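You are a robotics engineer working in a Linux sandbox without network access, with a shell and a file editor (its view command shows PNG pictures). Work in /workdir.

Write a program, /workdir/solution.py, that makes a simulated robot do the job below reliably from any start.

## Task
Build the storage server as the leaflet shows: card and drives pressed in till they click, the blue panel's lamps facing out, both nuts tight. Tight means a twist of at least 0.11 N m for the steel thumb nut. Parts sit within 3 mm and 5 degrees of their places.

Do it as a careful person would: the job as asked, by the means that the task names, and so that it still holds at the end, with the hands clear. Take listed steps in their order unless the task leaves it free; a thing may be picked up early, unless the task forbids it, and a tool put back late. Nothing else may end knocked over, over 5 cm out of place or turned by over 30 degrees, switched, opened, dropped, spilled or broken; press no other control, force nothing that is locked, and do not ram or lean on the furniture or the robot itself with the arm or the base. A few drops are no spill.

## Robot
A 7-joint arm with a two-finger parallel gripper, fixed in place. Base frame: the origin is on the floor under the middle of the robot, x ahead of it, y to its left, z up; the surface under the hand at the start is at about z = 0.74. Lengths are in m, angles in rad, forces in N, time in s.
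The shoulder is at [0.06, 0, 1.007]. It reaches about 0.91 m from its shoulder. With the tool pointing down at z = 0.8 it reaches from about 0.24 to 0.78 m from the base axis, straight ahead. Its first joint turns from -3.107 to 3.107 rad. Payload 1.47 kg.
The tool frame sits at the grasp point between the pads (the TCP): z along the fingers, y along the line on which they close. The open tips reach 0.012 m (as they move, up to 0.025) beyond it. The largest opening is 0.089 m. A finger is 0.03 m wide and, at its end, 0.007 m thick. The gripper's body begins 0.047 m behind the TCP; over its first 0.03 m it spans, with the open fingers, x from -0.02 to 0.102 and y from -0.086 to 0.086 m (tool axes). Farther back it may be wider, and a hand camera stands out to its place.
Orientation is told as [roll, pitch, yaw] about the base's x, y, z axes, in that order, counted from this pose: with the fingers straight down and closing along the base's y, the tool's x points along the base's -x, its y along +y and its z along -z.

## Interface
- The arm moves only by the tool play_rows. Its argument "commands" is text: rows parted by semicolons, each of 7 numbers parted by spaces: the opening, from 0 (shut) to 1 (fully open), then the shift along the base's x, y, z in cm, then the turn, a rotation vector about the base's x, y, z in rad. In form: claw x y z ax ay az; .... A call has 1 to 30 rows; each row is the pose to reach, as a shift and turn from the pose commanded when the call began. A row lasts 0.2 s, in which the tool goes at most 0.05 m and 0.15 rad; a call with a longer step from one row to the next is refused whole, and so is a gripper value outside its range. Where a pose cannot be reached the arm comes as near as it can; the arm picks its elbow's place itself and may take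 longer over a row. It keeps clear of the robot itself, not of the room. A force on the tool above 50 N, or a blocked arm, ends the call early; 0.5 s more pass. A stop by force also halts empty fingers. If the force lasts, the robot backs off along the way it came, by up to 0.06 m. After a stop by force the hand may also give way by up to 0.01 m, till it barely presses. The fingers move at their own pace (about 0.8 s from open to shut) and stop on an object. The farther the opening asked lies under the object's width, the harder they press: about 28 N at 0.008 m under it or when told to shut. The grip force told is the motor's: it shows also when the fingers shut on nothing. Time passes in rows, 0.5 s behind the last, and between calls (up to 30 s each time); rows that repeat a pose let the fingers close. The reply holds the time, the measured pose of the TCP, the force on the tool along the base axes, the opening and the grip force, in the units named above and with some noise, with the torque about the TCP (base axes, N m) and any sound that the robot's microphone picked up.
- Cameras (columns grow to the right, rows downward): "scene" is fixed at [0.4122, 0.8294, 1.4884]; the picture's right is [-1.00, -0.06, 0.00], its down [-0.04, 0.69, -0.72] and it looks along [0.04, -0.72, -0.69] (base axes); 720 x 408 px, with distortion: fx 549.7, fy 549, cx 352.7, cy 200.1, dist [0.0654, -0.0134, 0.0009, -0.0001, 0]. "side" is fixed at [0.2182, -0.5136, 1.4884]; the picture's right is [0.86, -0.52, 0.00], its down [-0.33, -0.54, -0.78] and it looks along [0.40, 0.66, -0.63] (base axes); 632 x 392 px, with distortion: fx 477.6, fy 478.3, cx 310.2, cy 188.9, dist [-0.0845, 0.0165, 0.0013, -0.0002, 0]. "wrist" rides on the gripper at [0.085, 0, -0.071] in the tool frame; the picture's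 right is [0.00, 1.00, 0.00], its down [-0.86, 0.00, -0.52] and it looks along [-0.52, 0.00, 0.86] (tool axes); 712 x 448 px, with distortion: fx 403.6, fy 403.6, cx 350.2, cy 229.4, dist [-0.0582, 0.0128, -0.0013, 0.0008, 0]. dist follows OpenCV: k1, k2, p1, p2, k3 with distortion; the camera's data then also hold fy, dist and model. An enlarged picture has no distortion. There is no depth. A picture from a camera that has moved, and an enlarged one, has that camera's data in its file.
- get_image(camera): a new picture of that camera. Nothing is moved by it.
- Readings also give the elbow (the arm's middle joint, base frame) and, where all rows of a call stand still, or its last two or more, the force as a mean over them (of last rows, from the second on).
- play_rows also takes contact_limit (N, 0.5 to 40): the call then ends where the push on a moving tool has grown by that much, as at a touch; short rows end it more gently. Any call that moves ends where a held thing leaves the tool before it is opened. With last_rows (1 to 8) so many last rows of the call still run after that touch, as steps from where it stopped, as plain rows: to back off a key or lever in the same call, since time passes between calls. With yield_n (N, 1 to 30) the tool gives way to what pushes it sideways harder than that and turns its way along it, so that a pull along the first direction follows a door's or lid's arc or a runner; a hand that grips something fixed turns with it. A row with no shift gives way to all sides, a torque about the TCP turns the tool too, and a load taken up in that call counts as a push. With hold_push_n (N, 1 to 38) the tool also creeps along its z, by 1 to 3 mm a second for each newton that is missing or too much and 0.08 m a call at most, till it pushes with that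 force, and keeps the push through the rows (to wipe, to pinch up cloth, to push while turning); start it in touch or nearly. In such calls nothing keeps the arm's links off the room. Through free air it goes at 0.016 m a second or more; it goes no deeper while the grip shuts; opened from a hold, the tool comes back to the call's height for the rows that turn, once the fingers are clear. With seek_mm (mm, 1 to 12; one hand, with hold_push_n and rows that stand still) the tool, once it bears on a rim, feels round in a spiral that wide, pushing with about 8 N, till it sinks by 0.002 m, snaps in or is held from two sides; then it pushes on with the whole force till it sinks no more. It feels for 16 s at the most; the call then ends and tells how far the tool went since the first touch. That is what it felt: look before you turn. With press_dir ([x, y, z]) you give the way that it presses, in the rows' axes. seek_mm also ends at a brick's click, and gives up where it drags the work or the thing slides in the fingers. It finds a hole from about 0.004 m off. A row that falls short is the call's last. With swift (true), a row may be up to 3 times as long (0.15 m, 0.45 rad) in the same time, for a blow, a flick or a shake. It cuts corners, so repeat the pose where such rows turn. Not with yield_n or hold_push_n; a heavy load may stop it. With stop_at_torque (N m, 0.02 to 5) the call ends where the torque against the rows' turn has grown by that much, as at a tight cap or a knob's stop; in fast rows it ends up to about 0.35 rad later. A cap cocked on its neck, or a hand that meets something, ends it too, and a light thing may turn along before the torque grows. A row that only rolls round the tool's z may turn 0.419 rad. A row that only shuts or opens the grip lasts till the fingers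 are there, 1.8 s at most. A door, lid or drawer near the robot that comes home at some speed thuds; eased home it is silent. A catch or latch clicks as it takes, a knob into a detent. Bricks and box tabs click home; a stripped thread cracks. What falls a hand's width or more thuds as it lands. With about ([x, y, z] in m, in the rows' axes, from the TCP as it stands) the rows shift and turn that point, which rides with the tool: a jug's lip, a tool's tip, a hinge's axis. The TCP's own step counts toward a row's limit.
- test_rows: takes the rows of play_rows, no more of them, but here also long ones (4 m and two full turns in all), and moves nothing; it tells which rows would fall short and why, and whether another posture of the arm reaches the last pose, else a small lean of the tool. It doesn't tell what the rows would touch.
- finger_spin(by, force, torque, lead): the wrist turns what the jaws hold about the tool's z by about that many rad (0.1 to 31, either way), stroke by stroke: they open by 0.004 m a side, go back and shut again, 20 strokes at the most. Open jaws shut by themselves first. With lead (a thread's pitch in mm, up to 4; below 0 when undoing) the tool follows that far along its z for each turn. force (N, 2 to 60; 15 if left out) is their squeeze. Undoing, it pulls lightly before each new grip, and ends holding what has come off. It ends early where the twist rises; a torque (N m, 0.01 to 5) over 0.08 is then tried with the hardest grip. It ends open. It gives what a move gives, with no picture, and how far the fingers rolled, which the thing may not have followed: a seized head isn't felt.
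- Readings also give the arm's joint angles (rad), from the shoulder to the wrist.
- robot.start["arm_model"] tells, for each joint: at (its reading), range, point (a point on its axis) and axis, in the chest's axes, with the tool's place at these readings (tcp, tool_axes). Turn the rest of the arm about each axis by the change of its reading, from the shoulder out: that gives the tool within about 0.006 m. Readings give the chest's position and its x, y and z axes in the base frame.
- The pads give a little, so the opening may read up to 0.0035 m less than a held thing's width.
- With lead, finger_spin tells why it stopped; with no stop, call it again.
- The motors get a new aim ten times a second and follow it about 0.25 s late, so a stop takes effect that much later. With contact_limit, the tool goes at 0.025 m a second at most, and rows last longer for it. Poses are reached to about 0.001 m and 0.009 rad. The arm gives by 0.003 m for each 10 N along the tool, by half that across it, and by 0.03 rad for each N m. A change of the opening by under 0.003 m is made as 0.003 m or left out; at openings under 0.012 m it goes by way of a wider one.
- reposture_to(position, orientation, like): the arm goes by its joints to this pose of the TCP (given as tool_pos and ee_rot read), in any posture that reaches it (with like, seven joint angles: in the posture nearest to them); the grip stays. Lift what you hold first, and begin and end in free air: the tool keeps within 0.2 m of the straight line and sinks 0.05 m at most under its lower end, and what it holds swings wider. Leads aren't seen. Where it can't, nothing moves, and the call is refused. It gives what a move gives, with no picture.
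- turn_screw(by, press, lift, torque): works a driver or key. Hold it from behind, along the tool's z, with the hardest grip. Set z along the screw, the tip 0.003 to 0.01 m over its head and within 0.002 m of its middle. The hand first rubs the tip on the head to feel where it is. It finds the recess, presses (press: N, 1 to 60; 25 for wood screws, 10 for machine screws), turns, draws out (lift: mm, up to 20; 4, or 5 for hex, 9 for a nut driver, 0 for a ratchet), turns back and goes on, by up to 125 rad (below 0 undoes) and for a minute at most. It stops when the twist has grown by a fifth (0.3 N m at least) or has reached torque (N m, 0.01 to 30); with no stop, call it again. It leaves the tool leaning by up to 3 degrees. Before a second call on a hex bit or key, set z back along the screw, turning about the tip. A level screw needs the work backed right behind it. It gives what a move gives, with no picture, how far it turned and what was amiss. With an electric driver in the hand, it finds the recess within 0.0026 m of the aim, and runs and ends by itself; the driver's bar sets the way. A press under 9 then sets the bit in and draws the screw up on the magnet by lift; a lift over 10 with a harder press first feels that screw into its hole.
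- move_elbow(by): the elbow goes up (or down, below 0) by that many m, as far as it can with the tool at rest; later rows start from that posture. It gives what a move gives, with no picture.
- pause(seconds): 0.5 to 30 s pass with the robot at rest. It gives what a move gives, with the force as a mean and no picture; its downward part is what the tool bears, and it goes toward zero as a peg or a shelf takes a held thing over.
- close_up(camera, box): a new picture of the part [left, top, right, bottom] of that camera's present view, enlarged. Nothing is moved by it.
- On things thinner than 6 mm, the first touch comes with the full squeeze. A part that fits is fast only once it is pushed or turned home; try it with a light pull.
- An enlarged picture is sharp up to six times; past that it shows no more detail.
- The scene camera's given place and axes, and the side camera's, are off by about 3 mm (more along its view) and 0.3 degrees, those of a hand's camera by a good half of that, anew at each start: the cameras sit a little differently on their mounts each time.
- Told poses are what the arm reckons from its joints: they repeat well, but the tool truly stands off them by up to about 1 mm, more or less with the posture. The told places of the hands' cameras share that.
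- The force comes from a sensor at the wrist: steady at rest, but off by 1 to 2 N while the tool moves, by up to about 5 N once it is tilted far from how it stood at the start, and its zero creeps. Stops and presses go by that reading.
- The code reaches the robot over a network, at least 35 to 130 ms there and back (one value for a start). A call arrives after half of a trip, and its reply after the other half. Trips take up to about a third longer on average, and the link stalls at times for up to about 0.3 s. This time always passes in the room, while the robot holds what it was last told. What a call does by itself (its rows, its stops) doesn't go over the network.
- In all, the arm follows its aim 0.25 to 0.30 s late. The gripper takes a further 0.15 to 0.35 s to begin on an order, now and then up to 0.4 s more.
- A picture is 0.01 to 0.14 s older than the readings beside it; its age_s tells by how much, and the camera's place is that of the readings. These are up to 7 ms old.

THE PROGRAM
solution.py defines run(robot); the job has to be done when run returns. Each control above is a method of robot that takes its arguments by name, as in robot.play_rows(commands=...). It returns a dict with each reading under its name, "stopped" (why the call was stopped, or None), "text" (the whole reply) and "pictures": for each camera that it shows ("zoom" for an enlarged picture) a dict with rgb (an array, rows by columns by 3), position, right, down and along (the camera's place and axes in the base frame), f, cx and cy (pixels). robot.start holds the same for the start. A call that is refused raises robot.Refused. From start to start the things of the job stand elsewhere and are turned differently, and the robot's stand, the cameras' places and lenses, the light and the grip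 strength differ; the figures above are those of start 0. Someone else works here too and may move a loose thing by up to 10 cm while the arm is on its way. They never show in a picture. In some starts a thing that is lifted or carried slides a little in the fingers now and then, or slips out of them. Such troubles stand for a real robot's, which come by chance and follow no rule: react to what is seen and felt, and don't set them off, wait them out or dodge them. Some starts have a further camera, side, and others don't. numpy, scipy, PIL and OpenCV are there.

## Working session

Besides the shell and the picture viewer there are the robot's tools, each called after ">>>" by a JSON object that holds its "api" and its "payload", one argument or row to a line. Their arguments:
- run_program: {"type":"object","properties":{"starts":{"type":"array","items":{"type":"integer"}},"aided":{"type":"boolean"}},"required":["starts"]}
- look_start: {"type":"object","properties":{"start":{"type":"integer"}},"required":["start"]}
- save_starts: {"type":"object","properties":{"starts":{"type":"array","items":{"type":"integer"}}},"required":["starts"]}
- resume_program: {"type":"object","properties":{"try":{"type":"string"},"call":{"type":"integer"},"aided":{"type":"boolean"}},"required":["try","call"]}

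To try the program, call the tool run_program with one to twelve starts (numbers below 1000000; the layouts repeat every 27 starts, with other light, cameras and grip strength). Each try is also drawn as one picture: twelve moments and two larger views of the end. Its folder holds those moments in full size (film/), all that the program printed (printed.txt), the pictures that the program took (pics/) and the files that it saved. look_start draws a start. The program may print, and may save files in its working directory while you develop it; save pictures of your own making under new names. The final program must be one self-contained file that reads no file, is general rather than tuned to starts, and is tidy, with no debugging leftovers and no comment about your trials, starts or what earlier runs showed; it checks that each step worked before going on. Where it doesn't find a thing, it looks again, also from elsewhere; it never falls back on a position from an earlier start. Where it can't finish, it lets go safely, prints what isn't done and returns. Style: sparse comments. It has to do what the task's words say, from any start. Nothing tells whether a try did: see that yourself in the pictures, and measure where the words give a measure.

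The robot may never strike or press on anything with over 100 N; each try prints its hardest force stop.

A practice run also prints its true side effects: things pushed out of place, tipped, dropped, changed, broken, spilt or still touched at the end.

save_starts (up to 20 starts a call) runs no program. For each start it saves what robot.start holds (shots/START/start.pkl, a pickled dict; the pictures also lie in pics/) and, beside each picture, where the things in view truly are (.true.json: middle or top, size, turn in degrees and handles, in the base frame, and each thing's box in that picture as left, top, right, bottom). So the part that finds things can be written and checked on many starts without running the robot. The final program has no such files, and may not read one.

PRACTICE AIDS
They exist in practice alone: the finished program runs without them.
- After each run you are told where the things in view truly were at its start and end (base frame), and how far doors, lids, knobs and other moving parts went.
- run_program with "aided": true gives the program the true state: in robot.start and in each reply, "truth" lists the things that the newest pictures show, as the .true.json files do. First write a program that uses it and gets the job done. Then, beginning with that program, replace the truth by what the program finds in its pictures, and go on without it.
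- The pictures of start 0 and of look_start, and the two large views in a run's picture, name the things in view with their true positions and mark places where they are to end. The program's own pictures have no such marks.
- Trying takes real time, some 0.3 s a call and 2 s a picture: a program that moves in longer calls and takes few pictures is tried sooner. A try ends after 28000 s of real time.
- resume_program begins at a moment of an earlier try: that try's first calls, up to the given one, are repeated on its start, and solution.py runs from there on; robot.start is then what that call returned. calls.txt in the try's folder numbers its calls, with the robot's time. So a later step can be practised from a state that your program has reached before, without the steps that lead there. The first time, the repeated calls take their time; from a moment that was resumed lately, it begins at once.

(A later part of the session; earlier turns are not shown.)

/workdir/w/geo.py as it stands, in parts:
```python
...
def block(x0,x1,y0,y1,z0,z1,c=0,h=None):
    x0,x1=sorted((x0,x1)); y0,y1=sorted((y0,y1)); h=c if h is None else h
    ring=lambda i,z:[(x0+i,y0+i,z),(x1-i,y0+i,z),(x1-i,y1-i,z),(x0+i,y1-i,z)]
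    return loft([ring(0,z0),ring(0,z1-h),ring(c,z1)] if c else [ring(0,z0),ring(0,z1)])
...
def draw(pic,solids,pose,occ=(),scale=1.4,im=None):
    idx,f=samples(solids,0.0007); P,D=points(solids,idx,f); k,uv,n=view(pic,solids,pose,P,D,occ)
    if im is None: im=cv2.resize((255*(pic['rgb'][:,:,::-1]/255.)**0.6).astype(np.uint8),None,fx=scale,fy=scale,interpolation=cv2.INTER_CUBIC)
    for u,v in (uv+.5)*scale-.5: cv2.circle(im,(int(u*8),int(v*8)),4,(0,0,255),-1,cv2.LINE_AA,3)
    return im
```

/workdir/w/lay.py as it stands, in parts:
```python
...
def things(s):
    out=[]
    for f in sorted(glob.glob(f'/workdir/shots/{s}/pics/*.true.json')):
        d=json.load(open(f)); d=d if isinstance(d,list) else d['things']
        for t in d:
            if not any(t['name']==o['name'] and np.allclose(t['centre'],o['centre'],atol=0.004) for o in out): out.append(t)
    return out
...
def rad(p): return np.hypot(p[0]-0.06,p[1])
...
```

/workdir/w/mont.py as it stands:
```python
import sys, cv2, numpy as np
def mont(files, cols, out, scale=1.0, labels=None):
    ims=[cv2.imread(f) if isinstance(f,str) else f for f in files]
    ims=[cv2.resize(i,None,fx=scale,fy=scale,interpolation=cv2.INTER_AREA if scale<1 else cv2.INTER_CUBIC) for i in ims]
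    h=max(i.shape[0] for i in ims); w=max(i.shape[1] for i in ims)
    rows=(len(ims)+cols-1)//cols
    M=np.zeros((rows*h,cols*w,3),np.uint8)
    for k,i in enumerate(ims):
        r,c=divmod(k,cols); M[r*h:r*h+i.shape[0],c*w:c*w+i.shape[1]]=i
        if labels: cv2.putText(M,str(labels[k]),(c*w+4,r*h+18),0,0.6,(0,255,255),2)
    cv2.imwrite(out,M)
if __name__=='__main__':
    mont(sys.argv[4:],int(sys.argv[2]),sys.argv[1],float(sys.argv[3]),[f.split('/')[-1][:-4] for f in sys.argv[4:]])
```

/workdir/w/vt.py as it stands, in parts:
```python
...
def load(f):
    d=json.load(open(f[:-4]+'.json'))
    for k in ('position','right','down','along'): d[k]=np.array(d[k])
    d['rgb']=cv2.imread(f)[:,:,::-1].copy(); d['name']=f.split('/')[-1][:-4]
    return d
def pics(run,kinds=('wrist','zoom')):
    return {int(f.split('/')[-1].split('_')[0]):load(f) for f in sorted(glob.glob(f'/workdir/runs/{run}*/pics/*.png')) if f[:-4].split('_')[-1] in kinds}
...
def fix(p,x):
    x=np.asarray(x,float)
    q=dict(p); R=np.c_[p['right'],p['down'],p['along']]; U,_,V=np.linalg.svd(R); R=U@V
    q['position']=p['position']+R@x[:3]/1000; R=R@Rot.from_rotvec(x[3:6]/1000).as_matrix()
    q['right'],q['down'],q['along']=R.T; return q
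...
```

>>> {"api": "resume_program", "payload": {
  "try": "013_start6",
  "call": 191
}}

```text
start 6: the program ran to its end; ended at 610 s after 42 calls; force stops 0; side effects: none; picture: runs/014_start6/film.png
truly, at the start (base frame, m): server frame middle [0.551, 0.048, 0.807], turned 6.0 degrees; server fan middle [0.71, 0.311, 0.788], turned -94.0 degrees; dust screen middle [0.704, 0.217, 0.796], turned -94.0 degrees; drive comb middle [0.343, 0.107, 0.748], turned 33.0 degrees; front panel middle [0.662, -0.165, 0.803], turned -90.0 degrees; vented panel middle [0.699, -0.165, 0.803], turned -90.0 degrees; side panel middle [0.736, -0.165, 0.803], turned -90.0 degrees; side panel middle [0.773, -0.165, 0.803], turned -90.0 degrees; server lid middle [0.526, -0.174, 0.754], turned 0.0 degrees; hard drive middle [0.611, 0.336, 0.798], turned -94.0 degrees; hard drive middle [0.608, 0.292, 0.798], turned -94.0 degrees; hard drive middle [0.606, 0.248, 0.798], turned -94.0 degrees; hard drive middle [0.603, 0.204, 0.798], turned -94.0 degrees; controller card middle [0.513, 0.276, 0.777], turned -94.0 degrees; steel thumb nut middle [0.415, 0.0, 0.747], turned -131.0 degrees; steel thumb nut middle [0.418, -0.141, 0.747], turned 0.0 degrees
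truly, at the end (base frame, m): server frame middle [0.551, 0.048, 0.807], turned 6.0 degrees; server fan middle [0.547, 0.095, 0.792], turned 6.0 degrees; dust screen middle [0.545, 0.114, 0.8], turned 6.0 degrees; drive comb middle [0.553, 0.042, 0.854], turned 6.0 degrees; front panel middle [0.56, -0.03, 0.807], turned 6.0 degrees; vented panel middle [0.544, 0.125, 0.807], turned 6.0 degrees; side panel middle [0.492, 0.041, 0.807], turned 96.0 degrees; side panel middle [0.611, 0.055, 0.807], turned 96.0 degrees; server lid middle [0.552, 0.048, 0.878], turned 6.0 degrees; hard drive middle [0.516, 0.038, 0.806], turned 6.0 degrees; hard drive middle [0.54, 0.041, 0.806], turned 6.0 degrees; hard drive middle [0.564, 0.043, 0.806], turned 6.0 degrees; hard drive middle [0.588, 0.046, 0.806], turned 6.0 degrees; controller card middle [0.558, -0.015, 0.784], turned 6.0 degrees; steel thumb nut middle [0.415, 0.0, 0.747], turned -131.0 degrees; steel thumb nut middle [0.5, -0.036, 0.874], turned -30.0 degrees
s are shut, and hold nothing'] ['stopped', 'text', 'clock', 'tool_pos', 'ee_rot', 'force', 'mean force', 'moment', 'width', 'grasp_force', 'joint angles', 'elbow', 'chest position', 'chest axes', 'fingers rolled', 'strokes', 'pictures']
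grip 443.4 [0.4182, -0.1405, 0.769] e [-0.1 -0.3  0. ] [-0. -2. -0.] F [0.0, -0.2, 0.4] [0.07, 0.01, 0.0] w 0.018 27.9 q [-0.23  2.56 -0.43] []
hover 449.8 [0.5004, -0.0353, 0.907] e [-0. -0.  0.] [ 0. -2.  2.] F [0.1, -0.4, -0.1] [0.09, 0.02, 0.0] w 0.018 27.6 q [-0.07  2.25 -0.08] []
down 451.6 [0.5005, -0.0353, 0.9009] e [ 0.1 -0.   0. ] [ 0. -2.  2.] F [0.4, -0.4, 0.5] [0.14, 0.01, 0.01] w 0.018 27.5 q [-0.07  2.26 -0.08] ["stopped in row 5: the force on the tool changed by as much as was asked; the commanded pose now lies on the row's line, as far along as the tool got"]
  bottom 131.9000000000001
spin 513.5 [0.5006, -0.0353, 0.8992] e [ 0.2 -0.  -1.7] [  -10.    18. -2805.] F [0.1, -0.4, 0.1] [0.09, 0.02, -0.01] w 0.0281 0.1 q [-0.04  2.24  2.71] ['fingers rolled: 18.5', 'strokes: 7']
  bottom 130.20000000000005
['chest axes: [[1.0, 0.0, 0.0], [0.0, 1.0, 0.0], [0.0, 0.0, 1.0]]', 'fingers rolled: 18.5', 'strokes: 7'] ['stopped', 'text', 'clock', 'tool_pos', 'ee_rot', 'force', 'mean force', 'moment', 'width', 'grasp_force', 'joint angles', 'elbow', 'chest position', 'chest axes', 'fingers rolled', 'strokes', 'pictures']
spin 573.3 [0.5004, -0.035, 0.8966] e [-0.   0.3 -4.3] [ 6.000e+00  1.000e+00 -2.807e+03] F [0.1, -0.6, 0.0] [0.12, 0.02, 0.0] w 0.0281 0.1 q [-0.04  2.26  2.73] ['fingers rolled: 15.708', 'strokes: 6']
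  bottom 127.59999999999991
['chest axes: [[1.0, 0.0, 0.0], [0.0, 1.0, 0.0], [0.0, 0.0, 1.0]]', 'fingers rolled: 15.708', 'strokes: 6'] ['stopped', 'text', 'clock', 'tool_pos', 'ee_rot', 'force', 'mean force', 'moment', 'width', 'grasp_force', 'joint angles', 'elbow', 'chest position', 'chest axes', 'fingers rolled', 'strokes', 'pictures']
spin 608.2 [0.5001, -0.0352, 0.8955] e [-0.3  0.1 -5.4] [   6.   -4. -131.] F [0.2, -0.5, 0.1] [0.1, 0.05, 0.0] w 0.0281 0.0 q [-0.04  2.26  0.05] ['fingers rolled: 4.102', 'strokes: 4', 'stopped: the twist at the wrist rose to the torque asked for']
  bottom 126.5
['fingers rolled: 4.102', 'strokes: 4', 'stopped: the twist at the wrist rose to the torque asked for'] ['stopped', 'text', 'clock', 'tool_pos', 'ee_rot', 'force', 'mean force', 'moment', 'width', 'grasp_force', 'joint angles', 'elbow', 'chest position', 'chest axes', 'fingers rolled', 'strokes', 'pictures']
```

```bash
cd /workdir; cut -c1-300 runs/014_start6/printed.txt | grep -v "^\[" | head -20; python3 w/mont.py w/m1.png 3 0.75 $(ls runs/014_start6/pics/*.png | grep -v -E 'scene|side' | tail -15)
```

```text
grip 413.1 [0.4232, 0.0001, 0.7946] e [ 7.7 -0.6  0.4] [  2. -75.   4.] F [-0.5, 0.4, 3.2] [0.03, -0.3, 0.06] w 0.0 21.2 q [-0.07  2.7  -0.  ] []
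hover 420.1 [0.6094, 0.1329, 0.9065] e [ 6.6  0.  -0.5] [  4. -66.  -0.] F [0.1, -0.3, 0.0] [0.08, 0.02, 0.0] w 0.0 20.9 q [0.07 1.82 0.27] []
down 422.0 [0.6097, 0.133, 0.9002] e [6.9 0.1 0. ] [  4. -64.  -0.] F [0.1, -0.3, 0.2] [0.08, 0.03, 0.01] w 0.0 21.2 q [0.07 1.82 0.27] ["stopped in row 6: the force on the tool changed by as much as was asked; the commanded pose now lies on the row's line, as far along as the tool got"]
  bottom 131.20000000000005
spin 424.1 [0.6098, 0.133, 0.9002] e [7.  0.1 0. ] [  4. -64.  -0.] F [0.3, -0.4, 0.3] [0.09, 0.05, 0.0] w 0.0 21.6 q [0.07 1.82 0.27] ['fingers rolled: 0.0', 'strokes: 0', 'stopped: the jaws are shut, and hold nothing']
  bottom 131.20000000000005
spin 426.4 [0.6098, 0.133, 0.9002] e [7.  0.1 0. ] [  4. -64.  -0.] F [0.3, -0.4, 0.2] [0.09, 0.06, 0.0] w 0.0 21.2 q [0.07 1.82 0.27] ['fingers rolled: 0.0', 'strokes: 0', 'stopped: the jaws are shut, and hold nothing']
  bottom 131.20000000000005
spin 428.6 [0.6098, 0.133, 0.9002] e [7.  0.1 0. ] [  4. -64.  -0.] F [0.3, -0.5, 0.2] [0.11, 0.05, 0.0] w 0.0 21.6 q [0.07 1.82 0.27] ['fingers rolled: 0.0', 'strokes: 0', 'stopped: the jaws are shut, and hold nothing']
  bottom 131.20000000000005
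spin 430.8 [0.6098, 0.133, 0.9002] e [7.  0.1 0. ] [  4. -64.  -0.] F [0.3, -0.3, 0.2] [0.08, 0.05, 0.0] w 0.0 21.3 q [0.07 1.82 0.27] ['fingers rolled: 0.0', 'strokes: 0', 'stopped: the jaws are shut, and hold nothing']
  bottom 131.20000000000005
spin 433.1 [0.6098, 0.133, 0.9002] e [7.  0.1 0. ] [  4. -64.  -0.] F [0.2, -0.4, 0.3] [0.08, 0.04, 0.0] w 0.0 21.1 q [0.07 1.82 0.27] ['fingers rolled: 0.0', 'strokes: 0', 'stopped: the jaws are shut, and hold nothing']
  bottom 131.20000000000005
grip 443.4 [0.4182, -0.1405, 0.769] e [-0.1 -0.3  0. ] [-0. -2. -0.] F [0.0, -0.2, 0.4] [0.07, 0.01, 0.0] w 0.018 27.9 q [-0.23  2.56 -0.43] []
hover 449.8 [0.5004, -0.0353, 0.907] e [-0. -0.  0.] [ 0. -2.  2.] F [0.1, -0.4, -0.1] [0.09, 0.02, 0.0] w 0.018 27.6 q [-0.07  2.25 -0.08] []
down 451.6 [0.5005, -0.0353, 0.9009] e [ 0.1 -0.   0. ] [ 0. -2.  2.] F [0.4, -0.4, 0.5] [0.14, 0.01, 0.01] w 0.018 27.5 q [-0.07  2.26 -0.08] ["stopped in row 5: the force on the tool changed by as much as was asked; the commanded pose now lies on the row's line, as far along as the tool got"]
  bottom 131.9000000000001
spin 513.5 [0.5006, -0.0353, 0.8992] e [ 0.2 -0.  -1.7] [  -10.    18. -2805.] F [0.1, -0.4, 0.1] [0.09, 0.02, -0.01] w 0.0281 0.1 q [-0.04  2.24  2.71] ['fingers rolled: 18.5', 'strokes: 7']
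  bottom 130.20000000000005
```

View /workdir/w/m1.png

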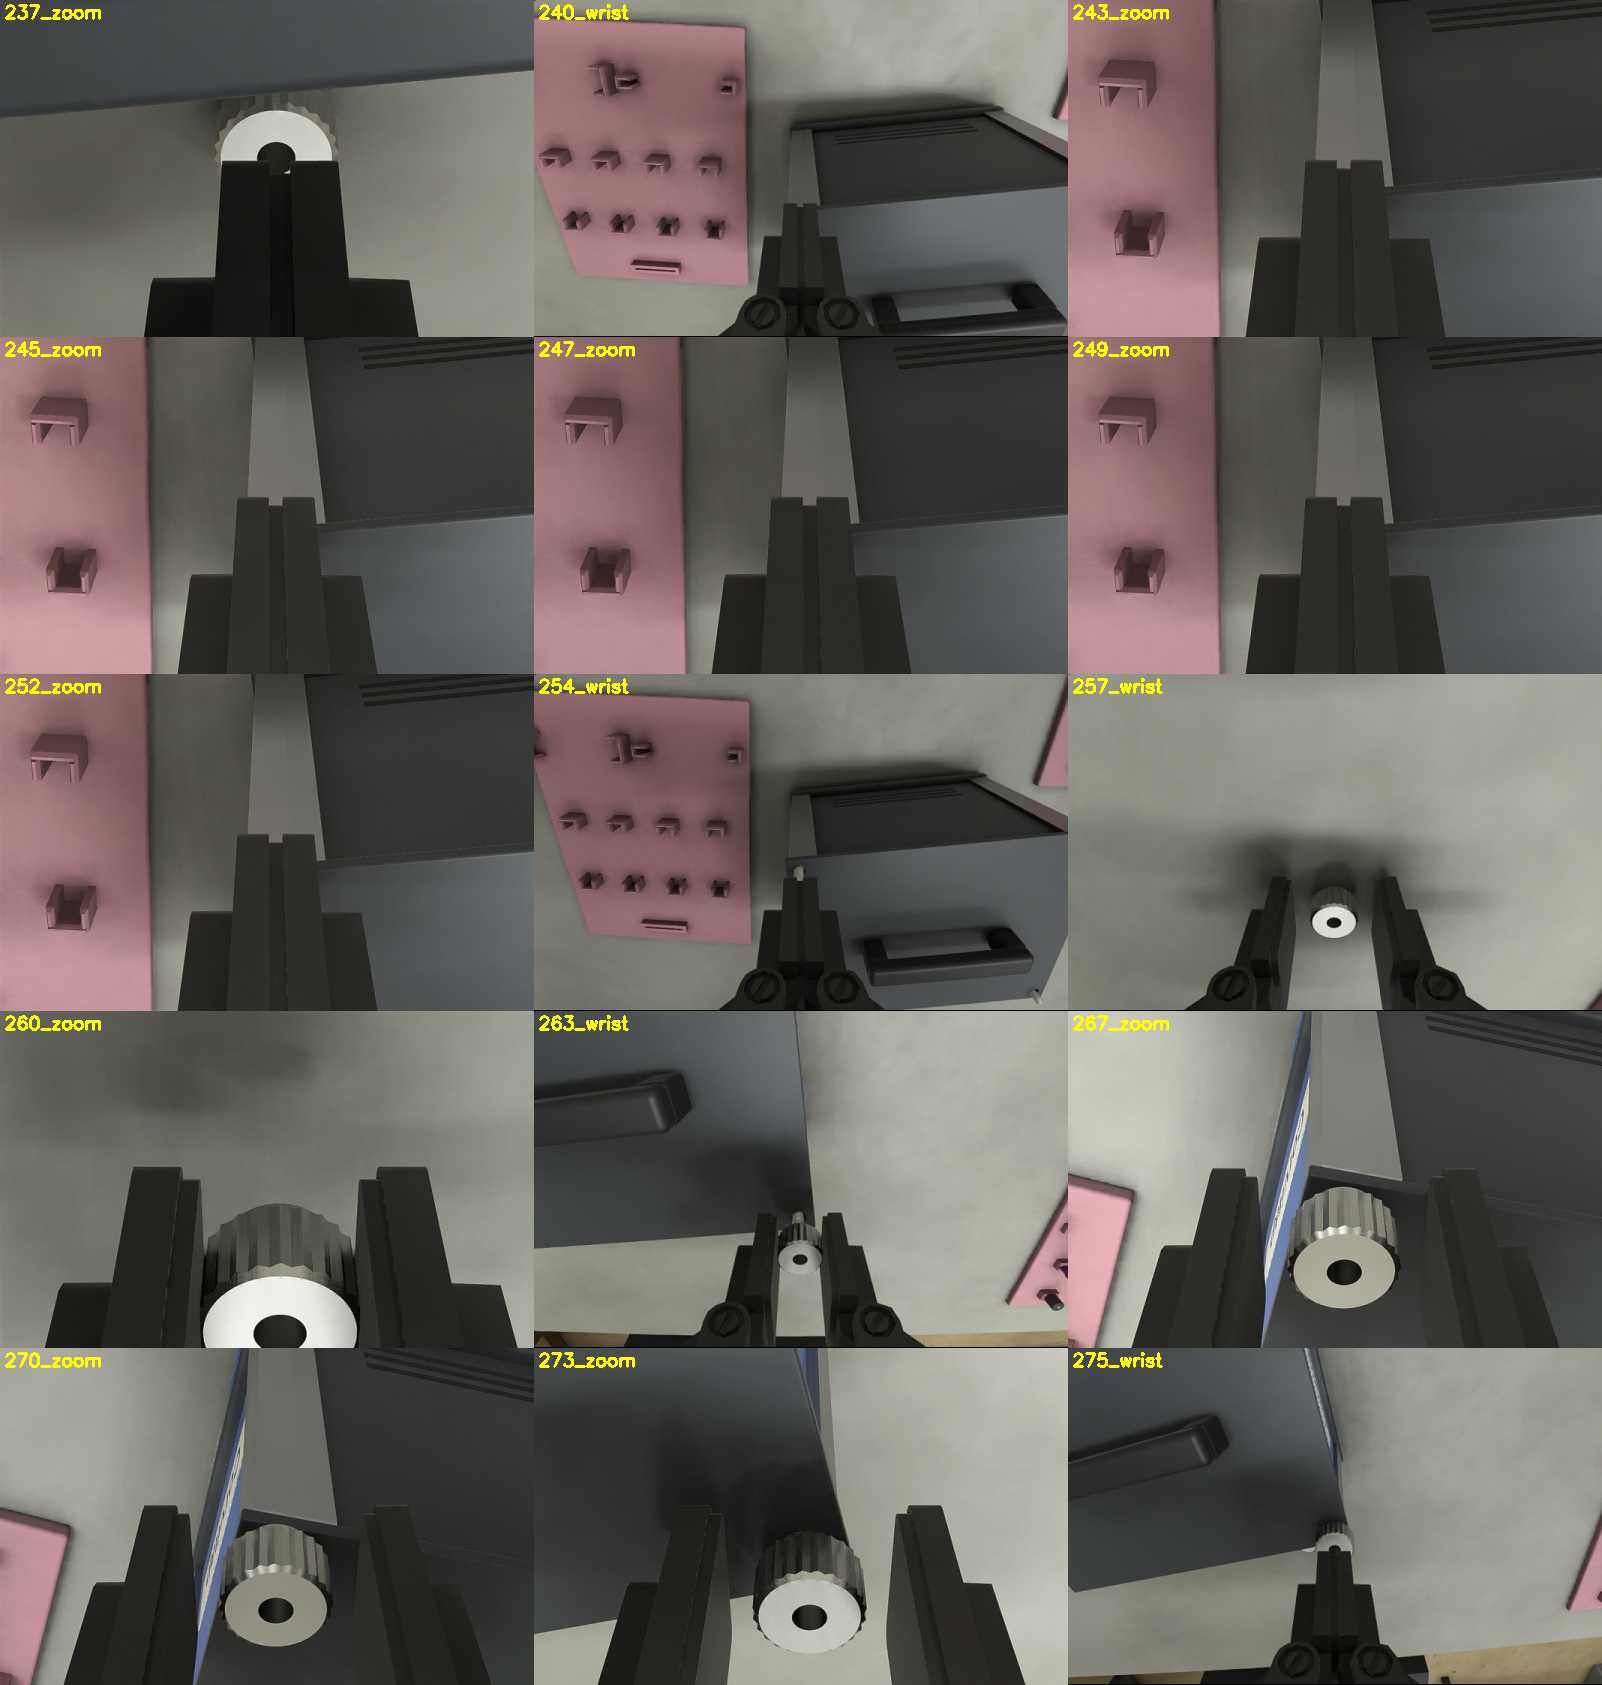

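```bash
cd /workdir; python3 -c "
import pickle
for s in range(27):
    d=pickle.load(open(f'shots/{s}/start.pkl','rb')); print(s,d['tool_pos'],d['ee_rot'],d['chest position'],list(d['pictures']))
"; python3 w/mont.py w/m1.png 5 0.45 $(for s in $(seq 0 26); do echo shots/$s/pics/000_wrist.png; done)
```

```text
0 [0.3942, 0.0054, 1.0981] [0.0, 0.0, 0.004] [-0.0, 0.0001, 1.0069] ['scene', 'wrist', 'side']
1 [0.4605, 0.0409, 0.9982] [-0.001, 0.001, 0.0] [0.0, -0.0, 1.0068] ['scene', 'wrist', 'side']
2 [0.1945, 0.3057, 1.0516] [0.0, 0.0, 0.0] [0.0002, 0.0001, 1.007] ['scene', 'wrist', 'side']
3 [0.4285, -0.1749, 1.023] [0.0, 0.0, 0.0] [-0.0, -0.0001, 1.0071] ['scene', 'wrist', 'side']
4 [0.364, 0.1444, 1.0843] [0.0, 0.0, 0.0] [-0.0001, 0.0001, 1.007] ['scene', 'wrist', 'side']
5 [0.4166, 0.2685, 1.0975] [0.0, 0.0, -0.002] [-0.0001, 0.0001, 1.0068] ['scene', 'wrist', 'side']
6 [0.3908, 0.021, 1.0692] [0.0, 0.0, 0.002] [0.0002, -0.0001, 1.0071] ['scene', 'wrist', 'side']
7 [0.376, 0.1092, 1.0728] [0.002, 0.0, 0.0] [0.0, 0.0, 1.007] ['scene', 'wrist', 'side']
8 [0.4116, 0.0951, 1.0381] [0.0, -0.002, 0.002] [-0.0001, -0.0, 1.0068] ['scene', 'wrist', 'side']
9 [0.4162, -0.1078, 1.0932] [0.0, -0.002, 0.0] [0.0001, -0.0, 1.0068] ['scene', 'wrist', 'side']
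10 [-0.0323, -0.4716, 1.0224] [0.0, 0.0, 0.0] [-0.0001, -0.0001, 1.0071] ['scene', 'wrist', 'side']
11 [0.4147, -0.1087, 1.076] [-0.002, -0.004, 0.002] [0.0, -0.0001, 1.0071] ['scene', 'wrist', 'side']
12 [0.4261, -0.1808, 1.0157] [0.0, 0.0, 0.002] [0.0002, -0.0001, 1.0072] ['scene', 'wrist', 'side']
13 [0.2376, 0.3666, 0.9965] [0.0, 0.0, 0.0] [-0.0001, 0.0001, 1.0071] ['scene', 'wrist', 'side']
14 [0.3829, 0.0812, 1.0838] [0.0, 0.0, 0.0] [-0.0, -0.0, 1.007] ['scene', 'wrist', 'side']
15 [0.4048, 0.1358, 1.0436] [0.0, 0.0, 0.0] [-0.0, -0.0, 1.0069] ['scene', 'wrist', 'side']
16 [0.23, 0.3432, 1.0791] [-0.002, 0.002, 0.002] [-0.0, -0.0001, 1.0069] ['scene', 'wrist', 'side']
17 [0.4427, -0.0716, 1.0364] [0.0, 0.0, 0.0] [0.0001, -0.0002, 1.007] ['scene', 'wrist', 'side']
18 [0.2459, 0.3142, 1.0368] [0.0, 0.0, -0.003] [0.0, -0.0001, 1.007] ['scene', 'wrist', 'side']
19 [0.3918, 0.0047, 1.0455] [0.0, 0.0, 0.0] [-0.0001, 0.0, 1.007] ['scene', 'wrist', 'side']
20 [0.27, -0.2776, 1.0751] [0.0, 0.0, 0.0] [-0.0, 0.0001, 1.0072] ['scene', 'wrist', 'side']
21 [0.287, 0.3823, 1.0728] [0.0, 0.0, 0.0] [-0.0, 0.0, 1.0071] ['scene', 'wrist', 'side']
22 [0.1628, -0.3202, 1.0561] [0.0, 0.0, 0.0] [-0.0, 0.0001, 1.007] ['scene', 'wrist', 'side']
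23 [0.5325, -0.0373, 1.0406] [0.0, 0.0, 0.002] [-0.0002, 0.0001, 1.0069] ['scene', 'wrist', 'side']
24 [0.4205, -0.159, 1.0276] [0.002, -0.004, 0.0] [-0.0001, 0.0001, 1.0069] ['scene', 'wrist', 'side']
25 [-0.1569, -0.4937, 0.9991] [0.0, 0.0, 0.0] [-0.0002, -0.0002, 1.0071] ['scene', 'wrist', 'side']
26 [0.45, -0.2749, 1.0175] [0.0, 0.0, 0.001] [-0.0001, 0.0001, 1.007] ['scene', 'wrist', 'side']
```

View /workdir/w/m1.png

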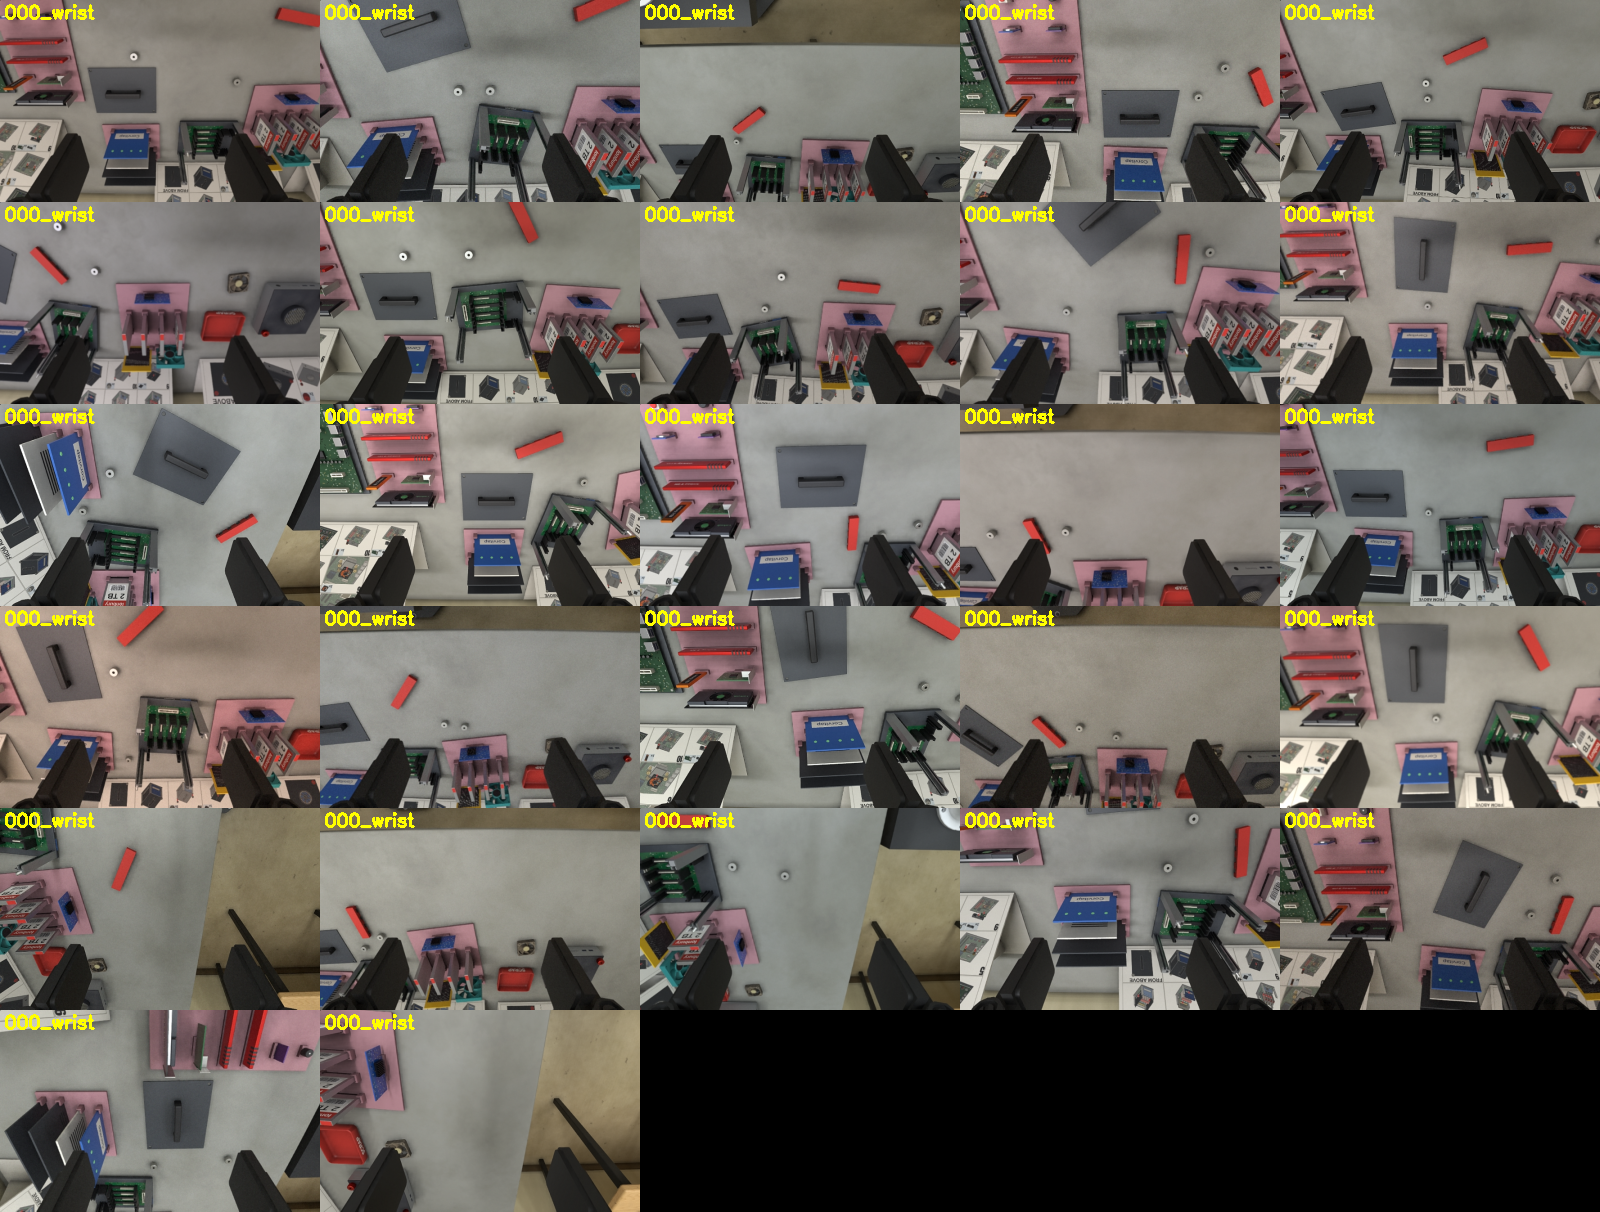

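```bash
cd /workdir/w; python3 -c "
from lay import *
for s in range(27):
    d=pickle.load(open(f'../shots/{s}/start.pkl','rb')); T=things(s); o=''
    az=lambda p:np.degrees(np.arctan2(p[1],p[0]-.06))
    for c in ('scene','side'):
        p=d['pictures'][c]; P=np.array(p['position']); a=np.array(p['along']); h=P+a*(0.74-P[2])/a[2]; o+=' %s aim r %.2f az %4d from %s'%(c,rad(h),az(h),P.round(2))
    A=[az(t['centre']) for t in T]; print('%2d'%s,o,'| az %4d %4d  r %.2f %.2f'%(min(A),max(A),min(rad(t['centre']) for t in T),max(rad(t['centre']) for t in T)))
"
```

```text
 0  scene aim r 0.40 az    6 from [0.41 0.83 1.49] side aim r 0.69 az   23 from [ 0.22 -0.51  1.49] | az  -10   47  r 0.38 0.78
 1  scene aim r 0.43 az    3 from [0.4  0.76 1.52] side aim r 0.59 az   29 from [ 0.3  -0.59  1.43] | az  -13   37  r 0.36 0.79
 2  scene aim r 0.51 az   10 from [0.14 0.72 1.55] side aim r 0.58 az   36 from [ 0.33 -0.41  1.55] | az   -2   44  r 0.37 0.76
 3  scene aim r 0.59 az    8 from [0.2  0.51 1.6 ] side aim r 0.50 az    4 from [0.62 0.97 1.77] | az  -13   36  r 0.41 0.77
 4  scene aim r 0.50 az    7 from [0.3  0.64 1.66] side aim r 0.69 az   15 from [ 0.22 -0.36  1.66] | az  -10   37  r 0.39 0.75
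 5  scene aim r 0.59 az   11 from [ 0.21 -0.42  1.58] side aim r 0.60 az   12 from [-0.04 -0.8   2.18] | az  -22   29  r 0.33 0.74
 6  scene aim r 0.45 az   -4 from [0.26 0.55 1.64] side aim r 0.65 az   16 from [ 0.15 -0.59  1.49] | az  -21   31  r 0.30 0.73
 7  scene aim r 0.72 az    0 from [0.06 0.65 1.37] side aim r 0.68 az   23 from [ 0.16 -0.62  1.37] | az  -18   31  r 0.40 0.77
 8  scene aim r 0.55 az    5 from [0.21 0.73 1.51] side aim r 0.73 az   26 from [ 0.23 -0.57  1.42] | az  -11   41  r 0.30 0.73
 9  scene aim r 0.50 az   -2 from [0.23 0.6  1.56] side aim r 0.66 az   16 from [-0.21 -0.7   1.58] | az  -19   37  r 0.38 0.73
10  scene aim r 0.65 az  -88 from [ 0.83 -0.1   1.5 ] side aim r 0.62 az  -81 from [0.97 0.45 2.12] | az  -99  -55  r 0.30 0.78
11  scene aim r 0.66 az    4 from [0.24 0.82 1.47] side aim r 0.71 az   25 from [-0.08 -0.36  1.4 ] | az   -7   39  r 0.36 0.73
12  scene aim r 0.62 az   -3 from [0.39 0.56 1.51] side aim r 0.65 az   13 from [ 0.39 -0.5   1.54] | az  -20   27  r 0.45 0.76
13  scene aim r 0.62 az   29 from [ 0.22 -0.39  1.57] side aim r 0.54 az   -3 from [0.26 0.82 1.43] | az   -8   36  r 0.37 0.77
14  scene aim r 0.71 az   20 from [ 0.1  -0.5   1.46] side aim r 0.44 az    1 from [0.39 0.88 1.47] | az  -11   36  r 0.40 0.86
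15  scene aim r 0.43 az    7 from [0.36 0.82 1.5 ] side aim r 0.64 az   24 from [ 0.29 -0.49  1.5 ] | az   -9   37  r 0.31 0.79
16  scene aim r 0.60 az   32 from [ 0.14 -0.53  1.46] side aim r 0.52 az   -8 from [0.17 0.87 1.39] | az  -10   38  r 0.32 0.76
17  scene aim r 0.55 az   11 from [0.04 0.62 1.57] side aim r 0.57 az   13 from [-0.27  0.95  2.17] | az   -7   48  r 0.36 0.75
18  scene aim r 0.59 az   10 from [0.34 0.64 1.59] side aim r 0.60 az   26 from [ 0.15 -0.52  1.87] | az   -6   37  r 0.41 0.77
19  scene aim r 0.55 az   17 from [0.11 0.58 1.66] side aim r 0.61 az    8 from [-0.44  1.16  1.91] | az   -6   45  r 0.37 0.78
20  scene aim r 0.67 az  -58 from [-0.44 -0.11  1.43] side aim r 0.63 az  -86 from [0.75 0.05 1.43] | az  -96  -54  r 0.41 0.79
21  scene aim r 0.66 az   20 from [ 0.25 -0.42  1.57] side aim r 0.65 az    4 from [0.36 0.66 1.57] | az  -11   33  r 0.42 0.76
22  scene aim r 0.66 az  -67 from [-0.42 -0.32  1.44] side aim r 0.59 az  -80 from [ 0.68 -0.25  1.53] | az -100  -53  r 0.38 0.77
23  scene aim r 0.52 az   10 from [0.4  0.63 1.58] side aim r 0.63 az   -3 from [-0.26  1.16  1.84] | az   -9   38  r 0.32 0.75
24  scene aim r 0.64 az    0 from [0.23 0.92 1.74] side aim r 0.46 az    8 from [0.82 0.68 1.51] | az  -10   31  r 0.42 0.78
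25  scene aim r 0.53 az  -83 from [ 0.78 -0.22  1.54] side aim r 0.61 az  -78 from [1.06 0.36 2.06] | az -101  -47  r 0.32 0.78
26  scene aim r 0.53 az  -53 from [-0.34 -0.31  1.59] side aim r 0.49 az  -91 from [ 0.97 -0.22  1.38] | az  -93  -47  r 0.33 0.78
```

```bash
cd /workdir; ls runs/013_start6/pics/*_wrist.png | xargs -n1 basename | tr '\n' ' '; python3 - <<'EOF'
import glob,cv2,sys
sys.path.insert(0,'w')
from mont import mont
F=sorted(glob.glob('runs/013_start6/pics/*_wrist.png'))
ims=[cv2.resize(cv2.imread(F[i])[:,270:440],None,fx=1.5,fy=1.5) for i in (9,11,13,15)]+[cv2.resize(cv2.imread(F[i])[:,270:440],None,fx=1.5,fy=1.5) for i in (21,23,25)]
mont(ims,7,'w/m1.png',1)
mont([F[i] for i in (17,18,21,27,29,30)],2,'w/m2.png',1)
EOF
```

```text
000_wrist.png 012_wrist.png 016_wrist.png 025_wrist.png 030_wrist.png 039_wrist.png 044_wrist.png 053_wrist.png 061_wrist.png 070_wrist.png 080_wrist.png 089_wrist.png 098_wrist.png 107_wrist.png 115_wrist.png 123_wrist.png 131_wrist.png 139_wrist.png 144_wrist.png 153_wrist.png 156_wrist.png 166_wrist.png 171_wrist.png 180_wrist.png 184_wrist.png 194_wrist.png 199_wrist.png 210_wrist.png 214_wrist.png 223_wrist.png 227_wrist.png 228_wrist.png 
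```

View /workdir/w/m1.png

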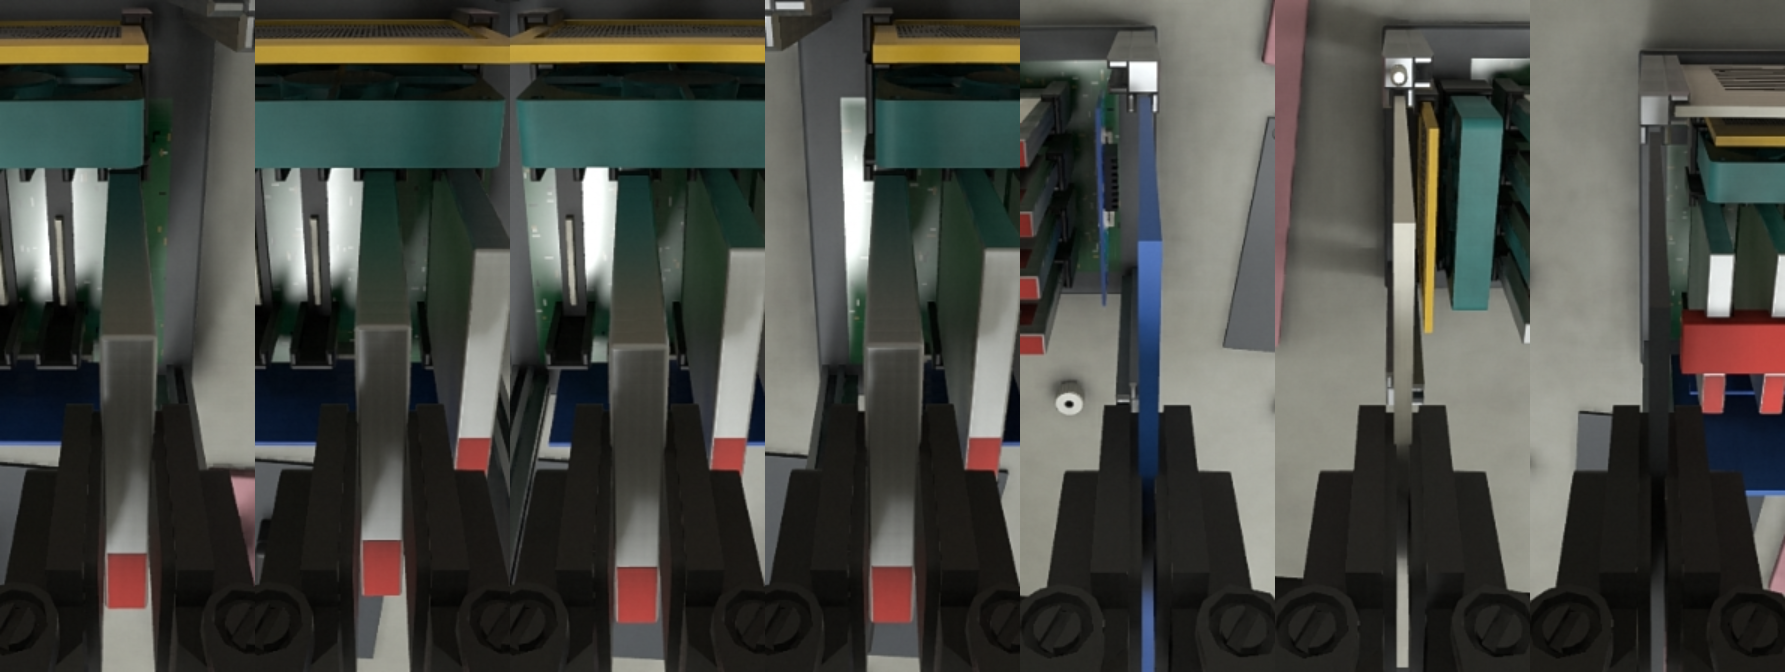

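View /workdir/w/m2.png

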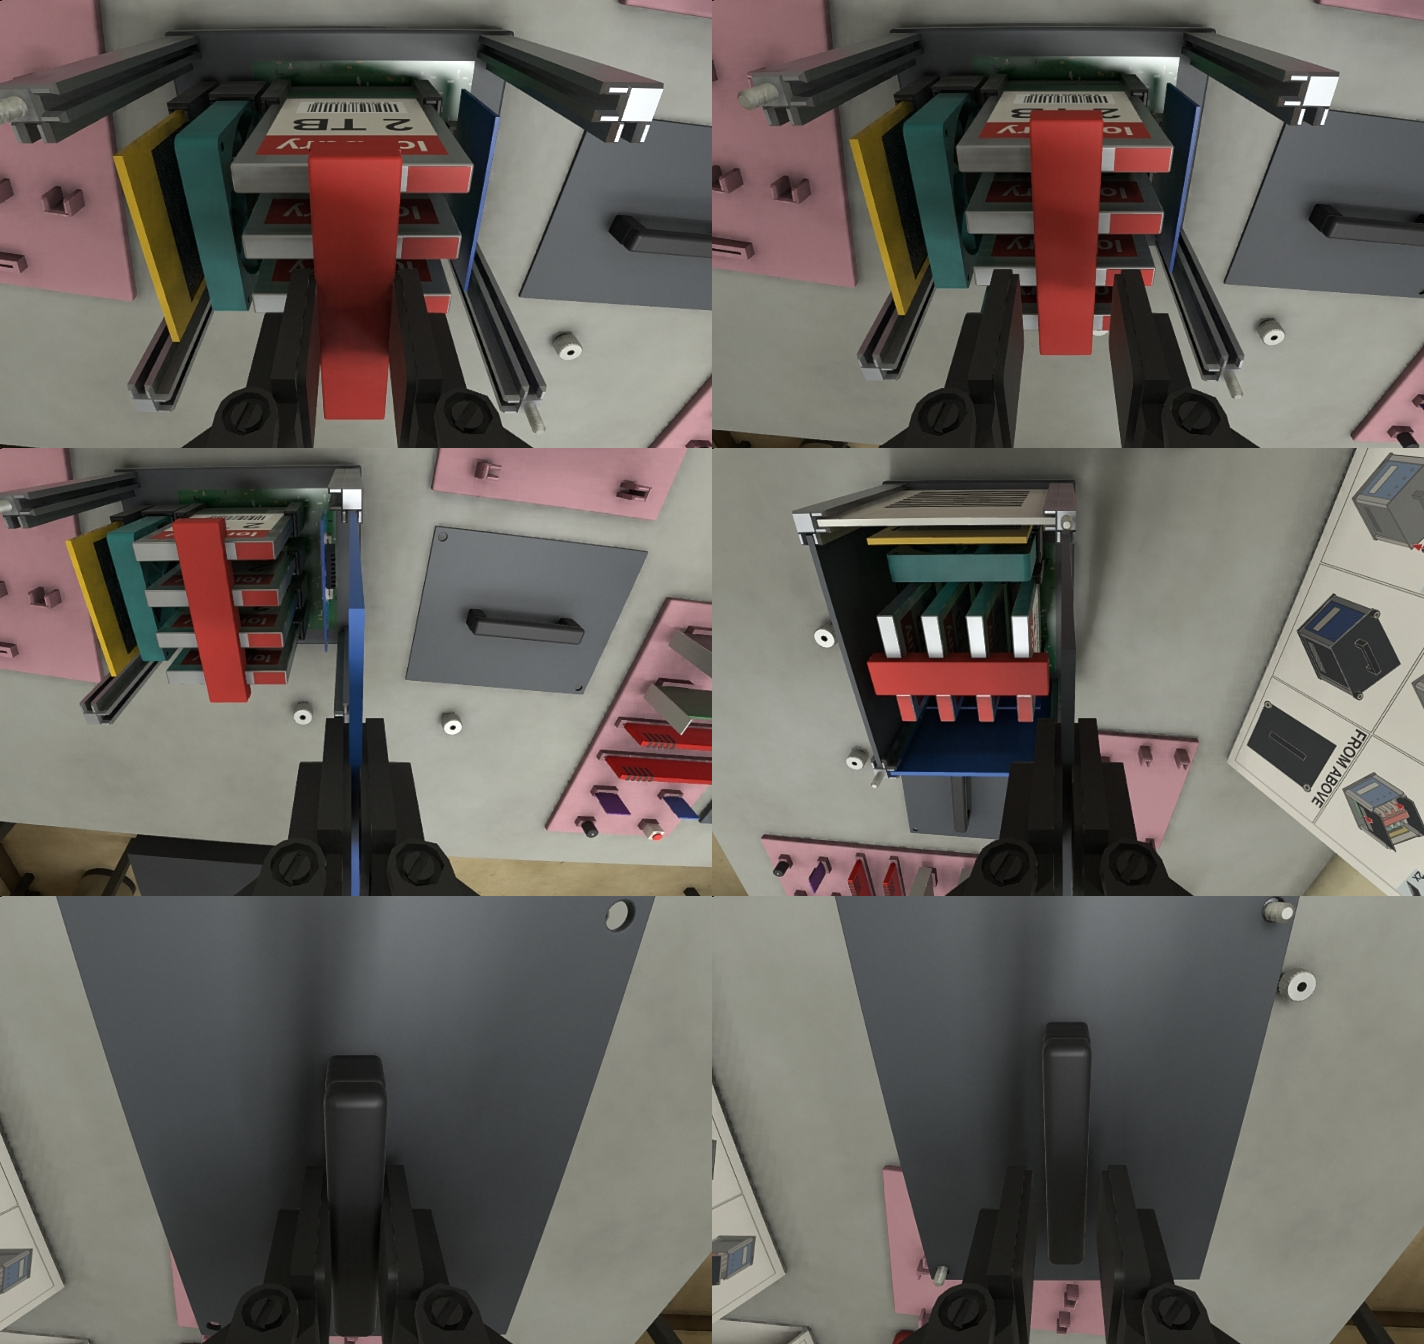

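```bash
cd /workdir/w; cat > fitfing.py <<'EOF'
from fitlib import *
import pickle,types
P=pics('010'); P={i:P[i] for i in (129,132,134,136,139,141,143)}
W={129:88.9,132:44.7,134:22.9,136:9.6,139:2.9,141:0,143:0}
par={'m%d'%k:v for k,v in enumerate([-1.5,-0.7,2.6,-2.7,1.1,-0.2])}
par.update(tip=25,fw=15,t=7,pad=1.5,pw=13,s=20,t2=13,fw2=15,dy=0,dx=0)
def reach(w): return np.sqrt(55**2-(w/2-9)**2)-54.26
CR=np.array([[0,1,0],[-0.856,0,-0.517],[-0.517,0,0.856]]).T
def tool(p):
    R=np.c_[p['right'],p['down'],p['along']]@CR.T; return R,p['position']-R@np.array([.085,0,-.0705])
def model(p,w):
    p=types.SimpleNamespace(**p); z=p.tip+reach(w); S=[]
    for s in (-1,1):
        y=w/2*s+p.dy
        S+=[block(-p.fw,p.fw+p.dx,y+s*p.pad,y+s*p.t,z-60,z),block(-p.fw2,p.fw2,y+s*p.t,y+s*p.t2,z-60,z-p.s),block(-p.pw,p.pw,y,y+s*p.pad,z-38,z-1)]
    return S
ims=[]
for i in (129,132,136,143):
    pic=fix(P[i],[par['m%d'%k] for k in range(6)]); ims.append(draw(pic,model(par,W[i]),tool(P[i]),(),2 if i!=143 else 1)[(500 if i!=143 else 0):])
cv2.imwrite('m1.png',np.vstack([np.pad(m,((0,0),(0,1424-m.shape[1]),(0,0))) for m in ims]))
EOF
python3 fitfing.py
```

```text
(no output)
```

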